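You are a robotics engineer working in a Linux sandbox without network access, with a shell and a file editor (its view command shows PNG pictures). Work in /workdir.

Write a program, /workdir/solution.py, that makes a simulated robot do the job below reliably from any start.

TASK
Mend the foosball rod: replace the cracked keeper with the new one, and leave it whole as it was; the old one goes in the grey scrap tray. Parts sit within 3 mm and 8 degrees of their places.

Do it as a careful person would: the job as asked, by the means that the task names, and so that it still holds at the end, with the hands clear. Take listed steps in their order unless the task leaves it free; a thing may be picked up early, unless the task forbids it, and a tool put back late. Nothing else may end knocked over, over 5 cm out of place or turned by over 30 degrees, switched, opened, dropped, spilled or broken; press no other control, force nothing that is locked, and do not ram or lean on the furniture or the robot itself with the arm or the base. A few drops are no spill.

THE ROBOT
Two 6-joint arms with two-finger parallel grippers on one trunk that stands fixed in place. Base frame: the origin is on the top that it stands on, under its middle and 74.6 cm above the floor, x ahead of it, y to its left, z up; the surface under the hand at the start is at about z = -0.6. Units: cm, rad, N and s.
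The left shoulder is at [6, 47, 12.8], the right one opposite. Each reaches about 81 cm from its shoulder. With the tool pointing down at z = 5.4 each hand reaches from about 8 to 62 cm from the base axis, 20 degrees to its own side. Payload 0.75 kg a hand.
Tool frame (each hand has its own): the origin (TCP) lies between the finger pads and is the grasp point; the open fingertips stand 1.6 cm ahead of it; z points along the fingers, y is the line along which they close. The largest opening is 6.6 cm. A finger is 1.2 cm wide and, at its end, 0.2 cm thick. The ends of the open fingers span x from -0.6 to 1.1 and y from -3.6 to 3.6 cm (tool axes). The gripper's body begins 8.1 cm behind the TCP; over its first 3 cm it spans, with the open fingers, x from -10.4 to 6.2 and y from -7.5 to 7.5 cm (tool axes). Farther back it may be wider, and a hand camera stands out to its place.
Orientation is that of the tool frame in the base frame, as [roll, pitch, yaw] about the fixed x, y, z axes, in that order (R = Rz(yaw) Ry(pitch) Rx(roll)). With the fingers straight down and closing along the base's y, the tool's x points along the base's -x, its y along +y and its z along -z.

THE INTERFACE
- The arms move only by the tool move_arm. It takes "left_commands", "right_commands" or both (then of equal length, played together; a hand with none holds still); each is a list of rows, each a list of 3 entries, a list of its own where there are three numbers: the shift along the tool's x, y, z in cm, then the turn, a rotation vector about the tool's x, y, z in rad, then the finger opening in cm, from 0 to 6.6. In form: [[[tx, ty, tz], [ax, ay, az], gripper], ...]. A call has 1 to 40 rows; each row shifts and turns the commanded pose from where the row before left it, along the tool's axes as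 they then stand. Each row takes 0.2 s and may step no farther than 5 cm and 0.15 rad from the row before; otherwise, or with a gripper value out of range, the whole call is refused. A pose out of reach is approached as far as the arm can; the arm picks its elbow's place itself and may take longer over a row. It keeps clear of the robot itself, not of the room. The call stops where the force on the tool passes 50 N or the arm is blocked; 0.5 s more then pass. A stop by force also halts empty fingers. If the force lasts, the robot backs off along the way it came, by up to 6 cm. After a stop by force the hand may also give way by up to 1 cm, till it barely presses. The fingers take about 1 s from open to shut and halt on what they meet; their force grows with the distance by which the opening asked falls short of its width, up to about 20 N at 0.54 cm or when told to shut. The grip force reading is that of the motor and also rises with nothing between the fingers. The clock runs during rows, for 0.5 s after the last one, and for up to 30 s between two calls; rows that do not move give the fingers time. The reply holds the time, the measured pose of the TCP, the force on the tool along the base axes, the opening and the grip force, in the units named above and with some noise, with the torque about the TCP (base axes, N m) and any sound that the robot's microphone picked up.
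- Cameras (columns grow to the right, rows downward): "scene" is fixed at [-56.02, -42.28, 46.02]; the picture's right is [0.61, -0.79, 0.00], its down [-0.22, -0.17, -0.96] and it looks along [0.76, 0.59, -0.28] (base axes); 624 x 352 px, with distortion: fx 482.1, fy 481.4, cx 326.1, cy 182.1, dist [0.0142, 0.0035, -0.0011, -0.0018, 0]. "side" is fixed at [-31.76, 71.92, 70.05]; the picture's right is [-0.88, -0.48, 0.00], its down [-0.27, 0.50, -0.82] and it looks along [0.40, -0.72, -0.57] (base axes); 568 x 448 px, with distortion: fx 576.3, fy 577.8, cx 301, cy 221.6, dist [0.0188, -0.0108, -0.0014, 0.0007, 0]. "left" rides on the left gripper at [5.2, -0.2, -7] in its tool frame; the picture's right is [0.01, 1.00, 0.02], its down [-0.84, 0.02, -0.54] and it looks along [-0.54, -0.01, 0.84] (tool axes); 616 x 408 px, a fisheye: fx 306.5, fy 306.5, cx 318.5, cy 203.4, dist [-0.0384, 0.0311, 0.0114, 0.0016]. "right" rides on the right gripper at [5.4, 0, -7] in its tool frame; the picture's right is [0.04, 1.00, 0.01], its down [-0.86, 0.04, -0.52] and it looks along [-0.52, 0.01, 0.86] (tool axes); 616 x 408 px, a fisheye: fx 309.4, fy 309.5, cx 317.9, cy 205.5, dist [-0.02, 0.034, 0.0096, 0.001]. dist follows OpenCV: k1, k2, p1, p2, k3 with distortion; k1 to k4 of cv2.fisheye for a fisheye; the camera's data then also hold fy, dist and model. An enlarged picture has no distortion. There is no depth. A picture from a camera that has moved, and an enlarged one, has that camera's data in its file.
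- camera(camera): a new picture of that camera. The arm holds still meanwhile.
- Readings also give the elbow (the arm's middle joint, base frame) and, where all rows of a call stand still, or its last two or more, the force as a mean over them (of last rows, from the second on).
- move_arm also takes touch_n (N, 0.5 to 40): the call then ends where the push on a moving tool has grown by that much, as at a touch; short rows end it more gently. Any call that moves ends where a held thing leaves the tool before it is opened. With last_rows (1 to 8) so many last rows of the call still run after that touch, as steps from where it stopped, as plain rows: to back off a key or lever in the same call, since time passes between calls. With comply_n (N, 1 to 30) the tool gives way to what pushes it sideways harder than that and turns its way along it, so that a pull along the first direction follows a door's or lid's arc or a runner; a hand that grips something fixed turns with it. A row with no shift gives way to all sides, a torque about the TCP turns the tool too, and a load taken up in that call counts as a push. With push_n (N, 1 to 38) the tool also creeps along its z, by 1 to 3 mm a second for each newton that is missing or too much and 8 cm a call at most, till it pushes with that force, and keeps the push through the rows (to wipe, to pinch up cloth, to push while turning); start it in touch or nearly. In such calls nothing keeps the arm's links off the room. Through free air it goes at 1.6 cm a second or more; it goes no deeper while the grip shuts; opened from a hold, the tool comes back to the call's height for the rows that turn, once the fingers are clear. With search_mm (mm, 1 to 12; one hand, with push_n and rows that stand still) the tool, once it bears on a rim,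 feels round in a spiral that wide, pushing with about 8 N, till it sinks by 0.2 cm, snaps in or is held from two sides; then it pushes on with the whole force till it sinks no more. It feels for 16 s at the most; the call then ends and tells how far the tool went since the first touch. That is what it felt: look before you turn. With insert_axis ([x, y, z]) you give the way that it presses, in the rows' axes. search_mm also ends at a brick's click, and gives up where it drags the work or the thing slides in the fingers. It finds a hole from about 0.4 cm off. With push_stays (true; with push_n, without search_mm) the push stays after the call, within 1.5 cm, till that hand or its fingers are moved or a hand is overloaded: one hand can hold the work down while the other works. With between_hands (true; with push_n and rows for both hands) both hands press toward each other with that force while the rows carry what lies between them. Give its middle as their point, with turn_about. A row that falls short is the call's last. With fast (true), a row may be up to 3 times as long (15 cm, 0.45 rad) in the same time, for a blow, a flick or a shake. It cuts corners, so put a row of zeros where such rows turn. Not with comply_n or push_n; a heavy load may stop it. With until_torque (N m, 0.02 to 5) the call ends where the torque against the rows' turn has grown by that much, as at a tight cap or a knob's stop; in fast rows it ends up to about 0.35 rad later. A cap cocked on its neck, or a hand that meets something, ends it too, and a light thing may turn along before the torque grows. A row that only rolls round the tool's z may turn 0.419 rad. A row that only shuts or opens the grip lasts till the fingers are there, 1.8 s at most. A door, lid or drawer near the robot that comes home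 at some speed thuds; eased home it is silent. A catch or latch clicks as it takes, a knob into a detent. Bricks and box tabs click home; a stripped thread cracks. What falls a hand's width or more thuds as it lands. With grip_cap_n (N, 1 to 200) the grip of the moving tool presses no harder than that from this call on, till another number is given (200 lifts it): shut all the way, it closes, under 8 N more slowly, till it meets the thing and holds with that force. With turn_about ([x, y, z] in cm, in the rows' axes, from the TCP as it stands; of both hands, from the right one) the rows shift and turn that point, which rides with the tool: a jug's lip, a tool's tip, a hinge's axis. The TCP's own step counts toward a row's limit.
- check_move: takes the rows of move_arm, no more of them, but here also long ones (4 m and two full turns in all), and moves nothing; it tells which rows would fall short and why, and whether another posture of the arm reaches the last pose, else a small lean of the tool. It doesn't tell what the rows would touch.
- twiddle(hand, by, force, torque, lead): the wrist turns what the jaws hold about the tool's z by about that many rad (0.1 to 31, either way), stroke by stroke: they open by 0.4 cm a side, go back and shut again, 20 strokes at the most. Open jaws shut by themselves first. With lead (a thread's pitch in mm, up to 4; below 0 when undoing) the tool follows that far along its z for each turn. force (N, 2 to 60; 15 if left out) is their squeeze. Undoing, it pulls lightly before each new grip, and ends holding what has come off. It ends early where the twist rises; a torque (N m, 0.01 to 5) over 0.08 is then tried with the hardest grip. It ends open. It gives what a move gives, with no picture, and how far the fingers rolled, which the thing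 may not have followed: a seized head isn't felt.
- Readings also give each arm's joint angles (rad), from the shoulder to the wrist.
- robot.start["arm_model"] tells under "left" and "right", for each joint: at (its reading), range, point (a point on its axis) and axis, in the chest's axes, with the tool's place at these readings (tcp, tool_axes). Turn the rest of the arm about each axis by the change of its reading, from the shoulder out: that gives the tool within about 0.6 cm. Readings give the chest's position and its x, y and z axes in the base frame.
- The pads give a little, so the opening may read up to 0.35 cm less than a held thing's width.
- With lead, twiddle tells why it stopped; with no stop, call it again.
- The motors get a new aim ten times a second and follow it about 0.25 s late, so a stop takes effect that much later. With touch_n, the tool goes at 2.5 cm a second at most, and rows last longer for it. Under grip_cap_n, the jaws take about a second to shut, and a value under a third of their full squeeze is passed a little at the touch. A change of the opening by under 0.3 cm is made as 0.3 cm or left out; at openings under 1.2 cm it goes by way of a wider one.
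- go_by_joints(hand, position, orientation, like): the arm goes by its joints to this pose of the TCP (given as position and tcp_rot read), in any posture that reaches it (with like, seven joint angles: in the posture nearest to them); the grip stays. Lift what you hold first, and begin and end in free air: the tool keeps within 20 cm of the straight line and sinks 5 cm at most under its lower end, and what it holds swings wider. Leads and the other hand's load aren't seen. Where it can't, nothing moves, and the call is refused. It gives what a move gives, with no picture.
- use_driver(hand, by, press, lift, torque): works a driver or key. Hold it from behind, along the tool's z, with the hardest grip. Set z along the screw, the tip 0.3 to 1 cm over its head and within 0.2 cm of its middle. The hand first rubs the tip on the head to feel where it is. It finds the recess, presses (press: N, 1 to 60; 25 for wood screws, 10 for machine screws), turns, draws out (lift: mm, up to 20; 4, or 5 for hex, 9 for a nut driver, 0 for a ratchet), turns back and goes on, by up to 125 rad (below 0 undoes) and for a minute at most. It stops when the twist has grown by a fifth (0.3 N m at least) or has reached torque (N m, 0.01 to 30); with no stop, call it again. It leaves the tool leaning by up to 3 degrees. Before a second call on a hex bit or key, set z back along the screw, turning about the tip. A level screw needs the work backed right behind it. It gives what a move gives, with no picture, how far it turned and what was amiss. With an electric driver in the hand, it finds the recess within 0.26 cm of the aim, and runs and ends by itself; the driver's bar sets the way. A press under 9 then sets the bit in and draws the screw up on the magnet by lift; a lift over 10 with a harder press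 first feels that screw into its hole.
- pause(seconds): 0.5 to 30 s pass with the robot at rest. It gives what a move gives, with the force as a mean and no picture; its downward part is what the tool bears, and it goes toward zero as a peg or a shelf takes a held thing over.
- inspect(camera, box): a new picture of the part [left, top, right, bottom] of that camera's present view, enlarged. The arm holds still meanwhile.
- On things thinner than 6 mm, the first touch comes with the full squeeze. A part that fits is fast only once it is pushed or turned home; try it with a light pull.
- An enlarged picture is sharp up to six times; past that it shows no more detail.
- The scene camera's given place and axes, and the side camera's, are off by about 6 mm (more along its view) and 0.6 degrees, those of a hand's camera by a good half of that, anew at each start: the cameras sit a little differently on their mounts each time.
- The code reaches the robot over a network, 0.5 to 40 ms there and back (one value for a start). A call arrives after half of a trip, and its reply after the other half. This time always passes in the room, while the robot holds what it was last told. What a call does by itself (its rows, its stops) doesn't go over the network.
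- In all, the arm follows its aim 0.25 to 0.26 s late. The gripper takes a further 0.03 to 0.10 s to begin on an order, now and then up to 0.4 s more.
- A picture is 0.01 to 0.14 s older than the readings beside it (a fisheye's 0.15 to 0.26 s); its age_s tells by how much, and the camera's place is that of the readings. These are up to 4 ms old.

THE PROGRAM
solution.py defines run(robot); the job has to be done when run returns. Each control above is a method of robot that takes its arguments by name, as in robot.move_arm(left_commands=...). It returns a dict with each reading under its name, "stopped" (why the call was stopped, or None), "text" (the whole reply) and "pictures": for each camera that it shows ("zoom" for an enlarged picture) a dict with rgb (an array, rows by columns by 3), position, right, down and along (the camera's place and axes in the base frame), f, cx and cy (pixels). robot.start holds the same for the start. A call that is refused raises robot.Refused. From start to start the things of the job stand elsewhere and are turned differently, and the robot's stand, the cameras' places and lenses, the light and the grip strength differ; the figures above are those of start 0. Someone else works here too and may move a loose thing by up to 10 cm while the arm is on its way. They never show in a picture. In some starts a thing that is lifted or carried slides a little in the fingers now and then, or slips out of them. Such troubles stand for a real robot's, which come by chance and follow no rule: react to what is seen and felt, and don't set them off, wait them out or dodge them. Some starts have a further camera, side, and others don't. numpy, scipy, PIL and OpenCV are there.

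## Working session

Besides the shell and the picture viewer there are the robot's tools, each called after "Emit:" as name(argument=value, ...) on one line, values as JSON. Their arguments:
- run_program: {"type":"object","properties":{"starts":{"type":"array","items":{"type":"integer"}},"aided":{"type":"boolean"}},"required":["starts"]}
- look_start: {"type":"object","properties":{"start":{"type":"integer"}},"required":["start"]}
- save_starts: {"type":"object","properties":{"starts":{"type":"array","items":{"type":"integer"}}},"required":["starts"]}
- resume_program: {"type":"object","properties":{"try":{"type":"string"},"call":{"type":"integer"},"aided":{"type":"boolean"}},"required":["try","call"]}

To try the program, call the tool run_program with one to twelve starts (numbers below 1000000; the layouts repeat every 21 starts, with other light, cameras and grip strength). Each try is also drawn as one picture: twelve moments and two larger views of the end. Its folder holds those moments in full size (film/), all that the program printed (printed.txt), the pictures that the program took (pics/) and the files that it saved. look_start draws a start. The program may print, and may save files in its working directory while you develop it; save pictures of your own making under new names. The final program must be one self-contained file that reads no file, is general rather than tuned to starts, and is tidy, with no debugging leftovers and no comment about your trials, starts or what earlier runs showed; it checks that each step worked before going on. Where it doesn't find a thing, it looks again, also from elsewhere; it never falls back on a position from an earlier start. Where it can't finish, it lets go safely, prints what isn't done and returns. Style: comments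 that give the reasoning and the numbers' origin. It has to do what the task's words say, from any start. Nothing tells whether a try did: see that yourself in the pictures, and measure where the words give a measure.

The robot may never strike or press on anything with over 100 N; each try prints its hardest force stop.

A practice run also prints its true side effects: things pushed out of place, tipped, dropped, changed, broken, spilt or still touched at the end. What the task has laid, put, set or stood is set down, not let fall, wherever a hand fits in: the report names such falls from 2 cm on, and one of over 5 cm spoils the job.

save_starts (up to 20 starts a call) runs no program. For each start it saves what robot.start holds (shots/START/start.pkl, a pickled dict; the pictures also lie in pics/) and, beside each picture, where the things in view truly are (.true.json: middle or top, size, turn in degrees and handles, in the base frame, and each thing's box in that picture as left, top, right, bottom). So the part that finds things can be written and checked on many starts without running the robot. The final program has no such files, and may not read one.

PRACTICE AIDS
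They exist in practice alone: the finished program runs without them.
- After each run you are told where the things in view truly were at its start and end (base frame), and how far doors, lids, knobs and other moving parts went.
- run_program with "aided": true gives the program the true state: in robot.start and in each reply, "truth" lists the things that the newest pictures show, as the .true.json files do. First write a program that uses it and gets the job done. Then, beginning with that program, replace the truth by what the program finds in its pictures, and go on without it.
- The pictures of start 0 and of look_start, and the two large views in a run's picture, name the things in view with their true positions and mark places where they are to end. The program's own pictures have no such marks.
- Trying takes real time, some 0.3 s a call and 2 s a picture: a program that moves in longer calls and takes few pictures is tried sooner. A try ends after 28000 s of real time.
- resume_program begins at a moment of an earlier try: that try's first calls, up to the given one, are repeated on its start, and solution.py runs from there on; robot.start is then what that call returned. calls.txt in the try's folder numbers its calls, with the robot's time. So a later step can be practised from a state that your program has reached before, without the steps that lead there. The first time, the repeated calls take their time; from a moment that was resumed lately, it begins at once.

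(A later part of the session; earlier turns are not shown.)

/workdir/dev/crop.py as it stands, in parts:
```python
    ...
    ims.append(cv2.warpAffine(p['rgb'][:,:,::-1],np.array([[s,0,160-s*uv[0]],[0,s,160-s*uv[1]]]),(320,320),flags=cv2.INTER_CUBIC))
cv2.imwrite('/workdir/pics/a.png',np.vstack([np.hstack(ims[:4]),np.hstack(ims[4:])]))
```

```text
r [ 14.2 -18.1  19.6] err [ 0.14  0.03 -0.13] dq [ 1. -7.  3.  3. -2.  2.] F [3.1, 6.3, 2.4] None
r [ 14.2 -18.1  19.6] err [ 0.13  0.02 -0.16] dq [ 1. -7.  3.  3. -2.  2.] F [2.5, 6.9, 2.5] None
r [ 14.2 -18.1  19.6] err [ 0.13  0.02 -0.16] dq [ 1. -7.  3.  3. -2.  2.] F [2.0, 5.5, 3.7] None
r [ 14.2 -18.   19.8] err [ 0.05 -0.14 -0.33] dq [ 2. -3. -7.  3.  2. -0.] F [0.0, -1.8, -3.8] None
r [ 14.2 -18.   19.8] err [ 0.04 -0.14 -0.33] dq [-0. -3. -7.  3.  2. -0.] F [0.6, -1.4, -4.2] None
r [ 14.2 -18.   19.8] err [ 0.04 -0.14 -0.33] dq [-0. -3. -7.  3.  2. -0.] F [0.2, -1.3, -3.6] None

start 16: the program ran to its end; ended at 72 s after 56 calls; force stops 0; side effects: none; picture: runs/006_start16/film.png
truly, at the start (base frame, cm): new keeper middle [5.1, -22.0, 6.4], turned 22.0 degrees; yellow lock pin middle [12.3, -3.2, 9.8], turned -97.0 degrees; black end bumper middle [11.7, -15.8, 9.8], turned 83.0 degrees; cracked keeper middle [13.3, -3.3, 7.7], turned -97.0 degrees; grey scrap tray top [1.1, 16.7, 0.3], turned -95.0 degrees; leaflet middle [39.0, -8.3, 13.1], turned -98.0 degrees; grey scrap tray middle [1.1, 16.7, 1.7], turned -95.0 degrees
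truly, at the end (base frame, cm): new keeper middle [5.1, -22.0, 6.4], turned 22.0 degrees; yellow lock pin middle [12.3, -3.2, 9.8], turned -97.0 degrees; black end bumper middle [11.7, -15.8, 9.8], turned 83.0 degrees; cracked keeper middle [13.3, -3.3, 7.7], turned -97.0 degrees; grey scrap tray top [1.1, 16.7, 0.3], turned -95.0 degrees; grey scrap tray middle [1.1, 16.7, 1.7], turned -95.0 degrees; figure holder middle [-1.9, -15.1, 1.5], turned -139.0 degrees; leaflet middle [39.0, -8.3, 13.1], turned -98.0 degrees
0.1   0.43 -0.55] dq [-14. -21.   1.  10.   8. -14.] F [3.3, 7.9, 1.4] None
r [ 15.1 -19.4  20.7] err [-0.11  0.39 -0.55] dq [-14. -21.   1.  10.   8. -14.] F [1.6, 7.8, 1.1] None
r [ 15.1 -19.4  20.7] err [-0.11  0.39 -0.55] dq [-14. -21.   1.  10.   8. -14.] F [1.8, 7.2, 1.7] None
r [ 13.  -16.9  20.1] err [-0.03 -0.4  -0.05] dq [ -3.   8. -12.  10.  -4.  -4.] F [-1.3, -7.1, -2.9] None
r [ 13.  -16.9  20.1] err [-0.08 -0.34 -0.06] dq [ -6.   8. -12.  10.  -2.  -6.] F [-0.7, -6.9, -2.0] None
r [ 13.  -16.9  20.1] err [-0.08 -0.34 -0.06] dq [ -6.   8. -10.  10.  -2.  -6.] F [-1.1, -6.7, -2.7] None
r [ 13.8 -18.1  19.5] err [-0.12  0.27 -0.4 ] dq [-12. -21.   8.  10.  -5. -12.] F [0.6, 7.1, 1.7] None
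r [ 13.8 -18.1  19.5] err [-0.1   0.24 -0.44] dq [-12. -21.   6.  10.  -5. -12.] F [1.5, 7.1, 2.2] None
r [ 13.8 -18.1  19.5] err [-0.1   0.24 -0.44] dq [-12. -21.   6.  10.  -5. -12.] F [1.0, 6.8, 2.4] None
r [ 13.6 -17.8  20.1] err [-0.    0.07 -0.7 ] dq [ -6. -17.  -6.  10.   5.  -6.] F [1.0, -1.4, -4.4] None
r [ 13.6 -17.8  20.1] err [-0.    0.08 -0.63] dq [ -6. -17.  -4.  10.   3.  -6.] F [0.3, -1.1, -4.3] None
r [ 13.6 -17.8  20.1] err [-0.    0.08 -0.63] dq [ -6. -17.  -4.  10.   3.  -6.] F [0.0, -0.8, -4.3] None
r [ 14.1 -18.1  20.5] err [-0.11  0.18 -0.81] dq [-10. -23.  -3.  10.   1. -12.] F [-0.1, 1.6, -4.4] None
r [ 14.1 -18.1  20.5] err [-0.1   0.17 -0.81] dq [-10. -23.  -3.  10.   1. -12.] F [0.2, 1.7, -4.3] None
r [ 14.1 -18.1  20.5] err [-0.1   0.17 -0.81] dq [-10. -23.  -3.  10.   1. -12.] F [-0.3, 2.2, -4.3] None
r [ 14.5 -17.8  20.2] err [-0.13 -0.16 -0.42] dq [ -9. -11.  -4.  10.  -8.  -9.] F [-1.4, -1.4, -2.6] None
r [ 14.5 -17.8  20.2] err [-0.11 -0.16 -0.42] dq [ -9. -11.  -4.  10.  -8.  -9.] F [-0.9, -1.7, -2.3] None
r [ 14.5 -17.8  20.2] err [-0.11 -0.16 -0.42] dq [ -9. -11.  -4.  10.  -8.  -9.] F [-1.5, -2.5, -2.8] None
r [ 14.2 -18.1  19.6] err [ 0.16  0.18 -0.28] dq [ -3. -19.  11.  10.  -9.  -2.] F [2.4, 7.2, 2.2] None
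r [ 14.2 -18.1  19.6] err [ 0.16  0.15 -0.33] dq [ -3. -19.  10.  10.  -9.  -2.] F [2.5, 7.5, 2.0] None
r [ 14.2 -18.1  19.6] err [ 0.16  0.15 -0.33] dq [ -3. -19.  10.  10.  -9.  -2.] F [1.8, 7.9, 2.2] None
r [ 14.2 -18.   19.8] err [ 0.11  0.02 -0.5 ] dq [ -2. -15.   0.  10.  -3.  -2.] F [1.8, 1.5, -1.8] None
r [ 14.2 -18.   19.8] err [ 0.11  0.02 -0.5 ] dq [ -2. -15.   0.  10.  -3.  -2.] F [0.6, 1.1, -2.2] None
r [ 14.2 -18.   19.8] err [ 0.11  0.02 -0.5 ] dq [ -2. -15.   0.  10.  -3.  -2.] F [0.6, 1.2, -1.7] None

start 19: the program ran to its end; ended at 73 s after 56 calls; force stops 0; side effects: none; picture: runs/006_start19/film.png
truly, at the start (base frame, cm): new keeper middle [8.8, -20.1, 5.7], turned -81.0 degrees; yellow lock pin middle [15.6, -5.8, 9.2], turned -100.0 degrees; black end bumper middle [14.3, -18.3, 9.2], turned 80.0 degrees; cracked keeper middle [16.5, -5.9, 7.1], turned -100.0 degrees; grey scrap tray top [4.0, 14.8, -0.5], turned -98.0 degrees; leaflet middle [43.0, 1.8, 12.4], turned -80.0 degrees; grey scrap tray middle [4.0, 14.8, 0.8], turned -98.0 degrees
truly, at the end (base frame, cm): new keeper middle [8.8, -20.1, 5.7], turned -81.0 degrees; yellow lock pin middle [15.6, -5.8, 9.2], turned -100.0 degrees; black end bumper middle [14.3, -18.3, 9.2], turned 80.0 degrees; cracked keeper middle [16.5, -5.9, 7.1], turned -100.0 degrees; grey scrap tray top [4.0, 14.8, -0.5], turned -98.0 degrees; grey scrap tray middle [4.0, 14.8, 0.8], turned -98.0 degrees; figure holder middle [-3.6, -17.5, 0.9], turned -127.0 degrees; leaflet middle [43.0, 1.8, 12.4], turned -80.0 degrees
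.02  0.39 -0.43] dq [-12. -21.   4.  11.   4. -10.] F [3.1, 8.1, 1.6] None
r [ 15.1 -19.4  20.7] err [-0.01  0.34 -0.4 ] dq [-12. -21.   4.  11.   3. -10.] F [2.3, 7.0, 1.6] None
r [ 15.1 -19.4  20.7] err [-0.01  0.34 -0.4 ] dq [-12. -21.   4.  11.   3. -10.] F [1.5, 7.8, 0.9] None
r [ 13.  -16.9  20.1] err [ 0.01 -0.45 -0.06] dq [ -3.   8. -11.  11.  -6.  -3.] F [-1.0, -6.8, -3.0] None
r [ 13.  -16.9  20.1] err [-0.04 -0.38 -0.08] dq [ -6.   7. -11.  11.  -4.  -4.] F [-0.6, -6.9, -2.1] None
r [ 13.  -16.9  20.1] err [-0.04 -0.38 -0.08] dq [ -6.   7. -11.  11.  -4.  -4.] F [-0.2, -6.0, -2.4] None
r [ 13.8 -18.1  19.5] err [-0.04  0.21 -0.44] dq [-11. -20.   7.  11.  -4.  -9.] F [0.8, 8.0, 3.5] None
r [ 13.8 -18.1  19.5] err [-0.01  0.18 -0.49] dq [ -9. -20.   5.  11.  -4.  -9.] F [1.6, 7.6, 3.3] None
r [ 13.8 -18.1  19.5] err [-0.01  0.18 -0.49] dq [ -9. -20.   5.  11.  -4.  -9.] F [1.0, 8.1, 3.0] None
r [ 13.6 -17.8  20.1] err [ 0.11 -0.08 -0.8 ] dq [ -3. -16. -11.  11.   5.  -3.] F [0.5, 0.3, -4.7] None
r [ 13.6 -17.8  20.1] err [ 0.1  -0.04 -0.73] dq [ -4. -16.  -8.  11.   3.  -3.] F [-0.4, -1.9, -5.2] None
r [ 13.6 -17.8  20.1] err [ 0.1  -0.04 -0.73] dq [ -4. -16.  -8.  11.   3.  -3.] F [0.7, -0.6, -4.6] None
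r [ 14.1 -18.1  20.5] err [-0.13  0.07 -0.98] dq [-12. -22. -10.  11.   6. -11.] F [-0.3, 0.6, -4.9] None
r [ 14.1 -18.1  20.5] err [-0.09  0.08 -0.95] dq [-10. -22. -10.  11.   6. -11.] F [-1.4, 0.5, -5.0] None
r [ 14.1 -18.1  20.5] err [-0.09  0.08 -0.95] dq [-10. -22. -10.  11.   6. -11.] F [-0.8, -0.2, -4.7] None
r [ 14.5 -17.8  20.2] err [-0.18 -0.27 -0.54] dq [-11.  -8. -11.  11.  -6. -10.] F [-0.9, -2.6, -4.2] None
r [ 14.5 -17.8  20.2] err [-0.18 -0.27 -0.54] dq [-11.  -8. -11.  11.  -6. -10.] F [-1.2, -2.0, -2.4] None
r [ 14.5 -17.8  20.2] err [-0.18 -0.27 -0.54] dq [-11.  -8. -11.  11.  -6. -10.] F [-1.5, -1.7, -4.1] None
r [ 14.2 -18.1  19.6] err [ 0.14  0.18 -0.25] dq [ -5. -18.  10.  11.  -7.  -4.] F [2.8, 6.4, 3.0] None
r [ 14.2 -18.1  19.6] err [ 0.14  0.18 -0.27] dq [ -5. -18.  10.  11.  -7.  -4.] F [2.1, 6.0, 3.6] None
r [ 14.2 -18.1  19.6] err [ 0.14  0.18 -0.27] dq [ -5. -18.  10.  11.  -7.  -4.] F [2.0, 5.9, 2.0] None
r [ 14.2 -18.   19.8] err [ 0.09  0.05 -0.44] dq [ -6. -14.   0.  11.  -1.  -4.] F [1.4, 2.6, -1.4] None
r [ 14.2 -18.   19.8] err [ 0.09  0.05 -0.44] dq [ -6. -14.   0.  11.  -1.  -4.] F [1.4, 3.5, -0.1] None
r [ 14.2 -18.   19.8] err [ 0.09  0.05 -0.44] dq [ -6. -14.   0.  11.  -1.  -4.] F [0.8, 2.5, 0.1] None
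```

```bash
cd /workdir/dev; head -8 ../runs/006_start9/printed.txt | cut -c1-150; cat > drift.py <<'E'
from dims import *
import pickle,kin0
np.set_printoptions(linewidth=200,suppress=True)
import matplotlib;matplotlib.use('Agg');import matplotlib.pyplot as plt
fig,ax=plt.subplots(3,6,figsize=(16,7))
for r,st in enumerate([0,2,10]):
    L=pickle.load(open(f'/workdir/runs/006_start{st}/log.pkl','rb'));k=kin0.Kin(L['start'],'right');A=[];B=[]
    for l in L['log']:
        if l['kind']!='move' or l['h']!='right': continue
        rep=l['rep'];q=np.array(rep['right_joint angles'])[kin0.J6];T,J=k.fk(q,True)
        tau=-J.T@np.r_[np.array(rep.get('right_mean force',rep['right_wrist_force']))/100,rep['right_wrist_torque']]
        A.append(l['qc']-q);B.append(tau)
    A=np.array(A)*1e3;B=np.array(B)
    for j in range(6): ax[r,j].plot(A[:,j],'b.-');ax[r,j].twinx().plot(B[:,j],'r-')
plt.tight_layout();plt.savefig('/workdir/pics/a.png',dpi=90)
L=pickle.load(open(f'/workdir/runs/006_start9/log.pkl','rb'));print(L['log'][2]['rep']['text'][:300],'...',L['log'][2]['rep']['text'][-300:],list(L['log'][2]['rep']))
E
python3 drift.py
```

```text
l [30.5 18.1 32. ] err [-0.27  0.15  0.08] dq [ -2.  16. -19.   0.  12.  -2.] F [-6.3, 8.4, -7.6] None
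l [22. 30. 32.] err [ 0.34 -0.4  -0.08] dq [ -1. -13.   8.  -0.   9.  -0.] F [4.4, -5.7, 3.3] None
r [34.6 -7.8 32. ] err [-0.07 -0.14 -2.54] dq [ -0. -27.  -0.   1.  46.   2.] F [-4.4, -4.7, -2.5] None
r [ 22. -28.  32.] err [ 0.08  0.2  -3.24] dq [  -3.   23. -132.    0.  115.   -2.] F [3.4, 5.6, 3.9] None
r [ 17.  -11.9  25. ] err [-0.14 -0.58 -2.85] dq [  -4.   29. -129.    9.  110.  -10.] F [-2.4, -7.9, -3.6] None
r [15.9 -5.7 21. ] err [-0.1  -0.45 -2.81] dq [  -4.   14. -112.    8.   99.   -3.] F [-1.8, -8.9, -2.6] None
r [ 18. -28.  25.] err [-0.08  0.31 -3.2 ] dq [ -11.   -1. -105.    3.  110.   -9.] F [3.4, 6.6, 2.2] None
l [17.4  5.2 25. ] err [-0.12  0.2   0.16] dq [ -2.  12. -14.   4.   7.  -3.] F [-2.7, 10.3, -6.6] NoneTraceback (most recent call last):
  File "/workdir/dev/drift.py", line 4, in <module>
    import matplotlib;matplotlib.use('Agg');import matplotlib.pyplot as plt
    ^^^^^^^^^^^^^^^^^
ModuleNotFoundError: No module named 'matplotlib'
```

```bash
cd /workdir/dev; cat > drift.py <<'E'
from dims import *
import pickle,kin0
np.set_printoptions(linewidth=200,suppress=True)
for r,st in enumerate([2]):
    L=pickle.load(open(f'/workdir/runs/006_start{st}/log.pkl','rb'));k=kin0.Kin(L['start'],'right');A=[];B=[]
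    for l in L['log']:
        if l['kind']!='move' or l['h']!='right' or 'right_mean force' not in l['rep']: continue
        rep=l['rep'];q=np.array(rep['right_joint angles'])[kin0.J6];T,J=k.fk(q,True)
        tau=-J.T@np.r_[np.array(rep.get('right_mean force',rep['right_wrist_force']))/100,rep['right_wrist_torque']]
        A.append(l['qc']-q);B.append(tau)
        if len(A)%2==1: print((l['qc']*1e3).round(0),(A[-1]*1e3).round(0),tau.round(2))
L=pickle.load(open(f'/workdir/runs/006_start9/log.pkl','rb'));print(L['log'][2]['rep']['text'][:200],'...',L['log'][2]['rep']['text'][-300:],list(L['log'][2]['rep']))
E
python3 drift.py
```

```text
[1233.  121. 1336.   -0. 1685. -304.] [ -3.  16. -10.   9.  -4.  -7.] [ 0.01 -0.48 -2.14 -0.05 -1.52 -0.03]
[1282. -198. 1930.    1. 1411.  945.] [ -8.   6.   7.   6.  -4. -10.] [-0.18  0.72  1.42 -0.19  0.19  0.01]
[1355. -172. 1815.    1. 1499. 1018.] [ -1.  16. -11.   8.   2.   0.] [ 0.23 -0.38 -2.36  0.13 -1.05  0.04]
[1297. -163. 1843.    1. 1462.  961.] [ 0. 17.  2.  6. -4. -1.] [-0.11  0.85  0.75 -0.14 -0.3  -0.05]
[1269. -138. 1872.    1. 1408.  932.] [ -2.  19.   8.   6. -11.  -2.] [-0.16  0.86  0.85 -0.17 -0.26 -0.05]
[1253. -223. 1884.    1. 1480.  916.] [ -5. -19.  11.   6.   0.  -7.] [-0.15 -0.03  2.56 -0.1   1.91  0.01]
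[1341. -161. 1841.    1. 1462. 1004.] [-10.  17.  -9.   8.  -8. -10.] [ 0.17 -0.52 -2.54  0.02 -1.62  0.  ]
[1307. -189. 1890.    1. 1441.  970.] [-18. -11.   9.   6.  -6. -20.] [-0.13  0.25  2.09 -0.19  0.94 -0.09]
[1315. -185. 1865.    1. 1462.  978.] [-11.  -7.  -8.   8.   1. -12.] [ 0.3  -1.15 -1.39  0.14  0.04  0.01]
[1297. -191. 1859.    1. 1474.  960.] [-12. -13.  -5.   6.   1. -12.] [-0.13 -1.25 -1.04 -0.11  0.42 -0.03]
[1288. -177. 1857.    1. 1462.  951.] [-11.   1.  -7.   6.  -8. -11.] [-0.01 -0.63 -0.98 -0.13 -0.5  -0.07]
[1294. -187. 1884.    1. 1445.  958.] [-5. -9.  1.  6. -2. -4.] [ 0.21  0.28  2.35  0.1   1.15 -0.03]
[1295. -183. 1874.    1. 1451.  958.] [-4. -5. -9.  6.  4. -4.] [-0.01 -0.57  0.37 -0.05  0.68  0.01]
clock: 3.6
left_position: [22.29, 29.66, 31.9]
left_tcp_rot: [3.135, -0.005, 3.141]
left_wrist_force: [3.7, -5.8, 4.6]
left_wrist_torque: [-0.24, -0.19, 0.06]
left_finger_gap: 6.6
left_grip_force: 0.0 ... nd out of reach, approached as far as the arm can: row 2 (row 2: joint 5 at its end (1 is at the shoulder); short by 1.4 cm and 0.0 rad)
right joints allow a turn about the tool's z of: [2.094, -3.84]
chest position: [0.0, -0.01, 12.81]
chest axes: [[1.0, 0.0, 0.0], [0.0, 1.0, 0.0], [0.0, 0.0, 1.0]] ['stopped', 'text', 'clock', 'left_position', 'left_tcp_rot', 'left_wrist_force', 'left_wrist_torque', 'left_finger_gap', 'left_grip_force', 'left_joint angles', 'left_elbow', 'right_position', 'right_tcp_rot', 'right_wrist_force', 'right_wrist_torque', 'right_finger_gap', 'right_grip_force', 'right_joint angles', 'right_elbow', 'right hand out of reach, approached as far as the arm can', "right joints allow a turn about the tool's z of", 'chest position', 'chest axes', 'truth', 'pictures']
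```

```bash
cd /workdir; ls; ls dev src tools runs; cat src/a_geom.py
```

```text
dev
pics
runs
shots
solution.py
src
start0
tools
dev:
__pycache__
armerr.py
crop.py
dims.json
dims.py
drift.py
fit1.py
fitf.py
kin0.py
views15.pkl

runs:
002_start15
004_start15
005_start15
006_start0
006_start10
006_start12
006_start14
006_start16
006_start19
006_start2
006_start4
006_start5
006_start6
006_start8
006_start9

src:
a_geom.py

tools:
mont.py
summ.py
import cv2
import numpy as np
from scipy.spatial import ConvexHull
from scipy.spatial.transform import Rotation

X, Y, Z = np.eye(3)
DEG = np.pi / 180


# ---------------------------------------------------------------------------
# Poses are 4 x 4 matrices; small motions are 6-vectors (shift in cm, turn in rad).
# ---------------------------------------------------------------------------

def turn(vector):
    return Rotation.from_rotvec(vector).as_matrix()


def turn_vector(matrix):
    return Rotation.from_matrix(matrix).as_rotvec()


def pose(axes=np.eye(3), place=(0, 0, 0)):
    result = np.eye(4)
    result[:3, :3], result[:3, 3] = axes, place
    return result


def shift(place):
    return pose(place=place)


def spin(vector):
    return pose(turn(vector))


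def inv(frame):
    return pose(frame[:3, :3].T, -frame[:3, :3].T @ frame[:3, 3])


def apply(frame, points):
    return np.asarray(points) @ frame[:3, :3].T + frame[:3, 3]


def nudged(frame, motion):
    """The frame after a small motion given in its own axes."""
    return frame @ pose(turn(motion[3:]), motion[:3])


def offset(frame, other):
    """The motion, in the frame's own axes, that takes it to the other."""
    step = inv(frame) @ other
    return np.r_[step[:3, 3], turn_vector(step[:3, :3])]


def adjoint(frame):
    """Maps a small motion in the frame's axes to the same motion in its parent's."""
    result = np.zeros((6, 6))
    result[:3, :3] = result[3:, 3:] = frame[:3, :3]
    result[:3, 3:] = np.cross(frame[:3, 3], frame[:3, :3].T).T
    return result


def length(vectors):
    return np.linalg.norm(vectors, axis=-1)


def unit(vectors):
    return vectors / (length(vectors)[..., None] + 1e-12)


# ---------------------------------------------------------------------------
# Shapes: unions of convex solids, whose edges are matched to the pictures.
# ---------------------------------------------------------------------------

class Solid:
    """The convex hull of some points, in one colour (None: it only hides things)."""

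    def __init__(self, points, colour):
        hull = ConvexHull(points)
        self.colour = colour
        self.corners = hull.points[hull.vertices]
        self.middle = (self.corners.min(0) + self.corners.max(0)) / 2
        self.radius = length(self.corners - self.middle).max()
        self.planes = np.unique(hull.equations.round(6), axis=0)
        face, side = np.nonzero(hull.neighbors > np.arange(len(hull.neighbors))[:, None])
        # An edge is its two ends and the normals of the two faces that meet there.
        edges = np.stack([hull.points[hull.simplices[face, (side + 1) % 3]],
                          hull.points[hull.simplices[face, (side + 2) % 3]],
                          hull.equations[face, :3],
                          hull.equations[hull.neighbors[face, side], :3]], axis=1)
        self.edges = edges[length(edges[:, 2] - edges[:, 3]) > 1e-4]

    def entry(self, eye, rays):
        """How far each unit ray from the eye runs before it enters (inf: it misses)."""
        result = np.full(len(rays), np.inf)
        near = length(np.cross(rays, self.middle - eye)) < self.radius
        # Shrunk by 0.04 mm, so that a solid doesn't hide its own outline.
        height = self.planes[:, :3] @ eye + self.planes[:, 3] + 0.004
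        rate = rays[near] @ self.planes[:, :3].T + 1e-12
        first = np.where(rate < 0, -height / rate, -np.inf).max(1)
        last = np.where(rate > 0, -height / rate, np.inf).min(1)
        result[near] = np.where((first < last) & (last > 0), first, np.inf)
        return result

    def distance(self, points):
        """A lower bound on the points' distance from the solid; below 0 inside."""
        return (points @ self.planes[:, :3].T + self.planes[:, 3]).max(-1)


def block(xs, ys, zs, colour, cut=0.0, bevel=0.0):
    """A box with its upright edges cut off and its top and bottom bevelled."""
    points = []
    for z, inset in (zs[0], bevel), (zs[0] + bevel, 0), (zs[1] - bevel, 0), (zs[1], bevel):
        corner = max(cut - 0.59 * inset, 0)  # 0.59 = 2 - sqrt(2), for a cut at 45 degrees
        for x, sx in (xs[0] + inset, 1), (xs[1] - inset, -1):
            for y, sy in (ys[0] + inset, 1), (ys[1] - inset, -1):
                points += [(x + sx * corner, y, z), (x, y + sy * corner, z)]
    return Solid(points, colour)


def ring(axis, height, radius, sides=36, middle=(0, 0, 0)):
    angles = np.arange(sides)[:, None] * 2 * np.pi / sides
    across = np.cos(angles) * np.roll(axis, 1) + np.sin(angles) * np.roll(axis, 2)
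    return np.asarray(middle) + height * axis + radius * across


def turned(axis, profile, colour, sides=36, middle=(0, 0, 0)):
    """A solid of revolution; the profile lists (height, radius)."""
    return Solid(np.vstack([ring(axis, h, r, sides, middle) for h, r in profile]), colour)


def ball(middle, radius, colour):
    angles = np.linspace(0.1, np.pi - 0.1, 14)
    return turned(Z, zip(radius * np.cos(angles), radius * np.sin(angles)), colour, 24, middle)


def rim(points, normal):
    """A closed line on a face, such as a hole's mouth, in the form of edges."""
    normals = np.tile(normal, (len(points), 1))
    return np.stack([points, np.roll(points, 1, axis=0), normals, normals], axis=1)


class Shape:
    def __init__(self, solids, rims=()):
        self.solids = solids
        drawn = [s for s in solids if s.colour]
        self.edges = np.concatenate([np.zeros((0, 4, 3))] + [s.edges for s in drawn] + list(rims))
        self.colours = np.array([s.colour for s in drawn for _ in s.edges]
                                + ["rim" for line in rims for _ in line], "U8")
        self.middles = np.array([s.middle for s in drawn for _ in s.edges]
                                + [line[:, 0].mean(0) for line in rims for _ in line])
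        # Facets of round parts meet at under 20 degrees and draw no line.
        bend = length(self.edges[:, 2] - self.edges[:, 3])
        self.sharp = (bend > 20 * DEG) | (self.colours == "rim")
        self.corners = np.vstack([s.corners for s in solids])
```

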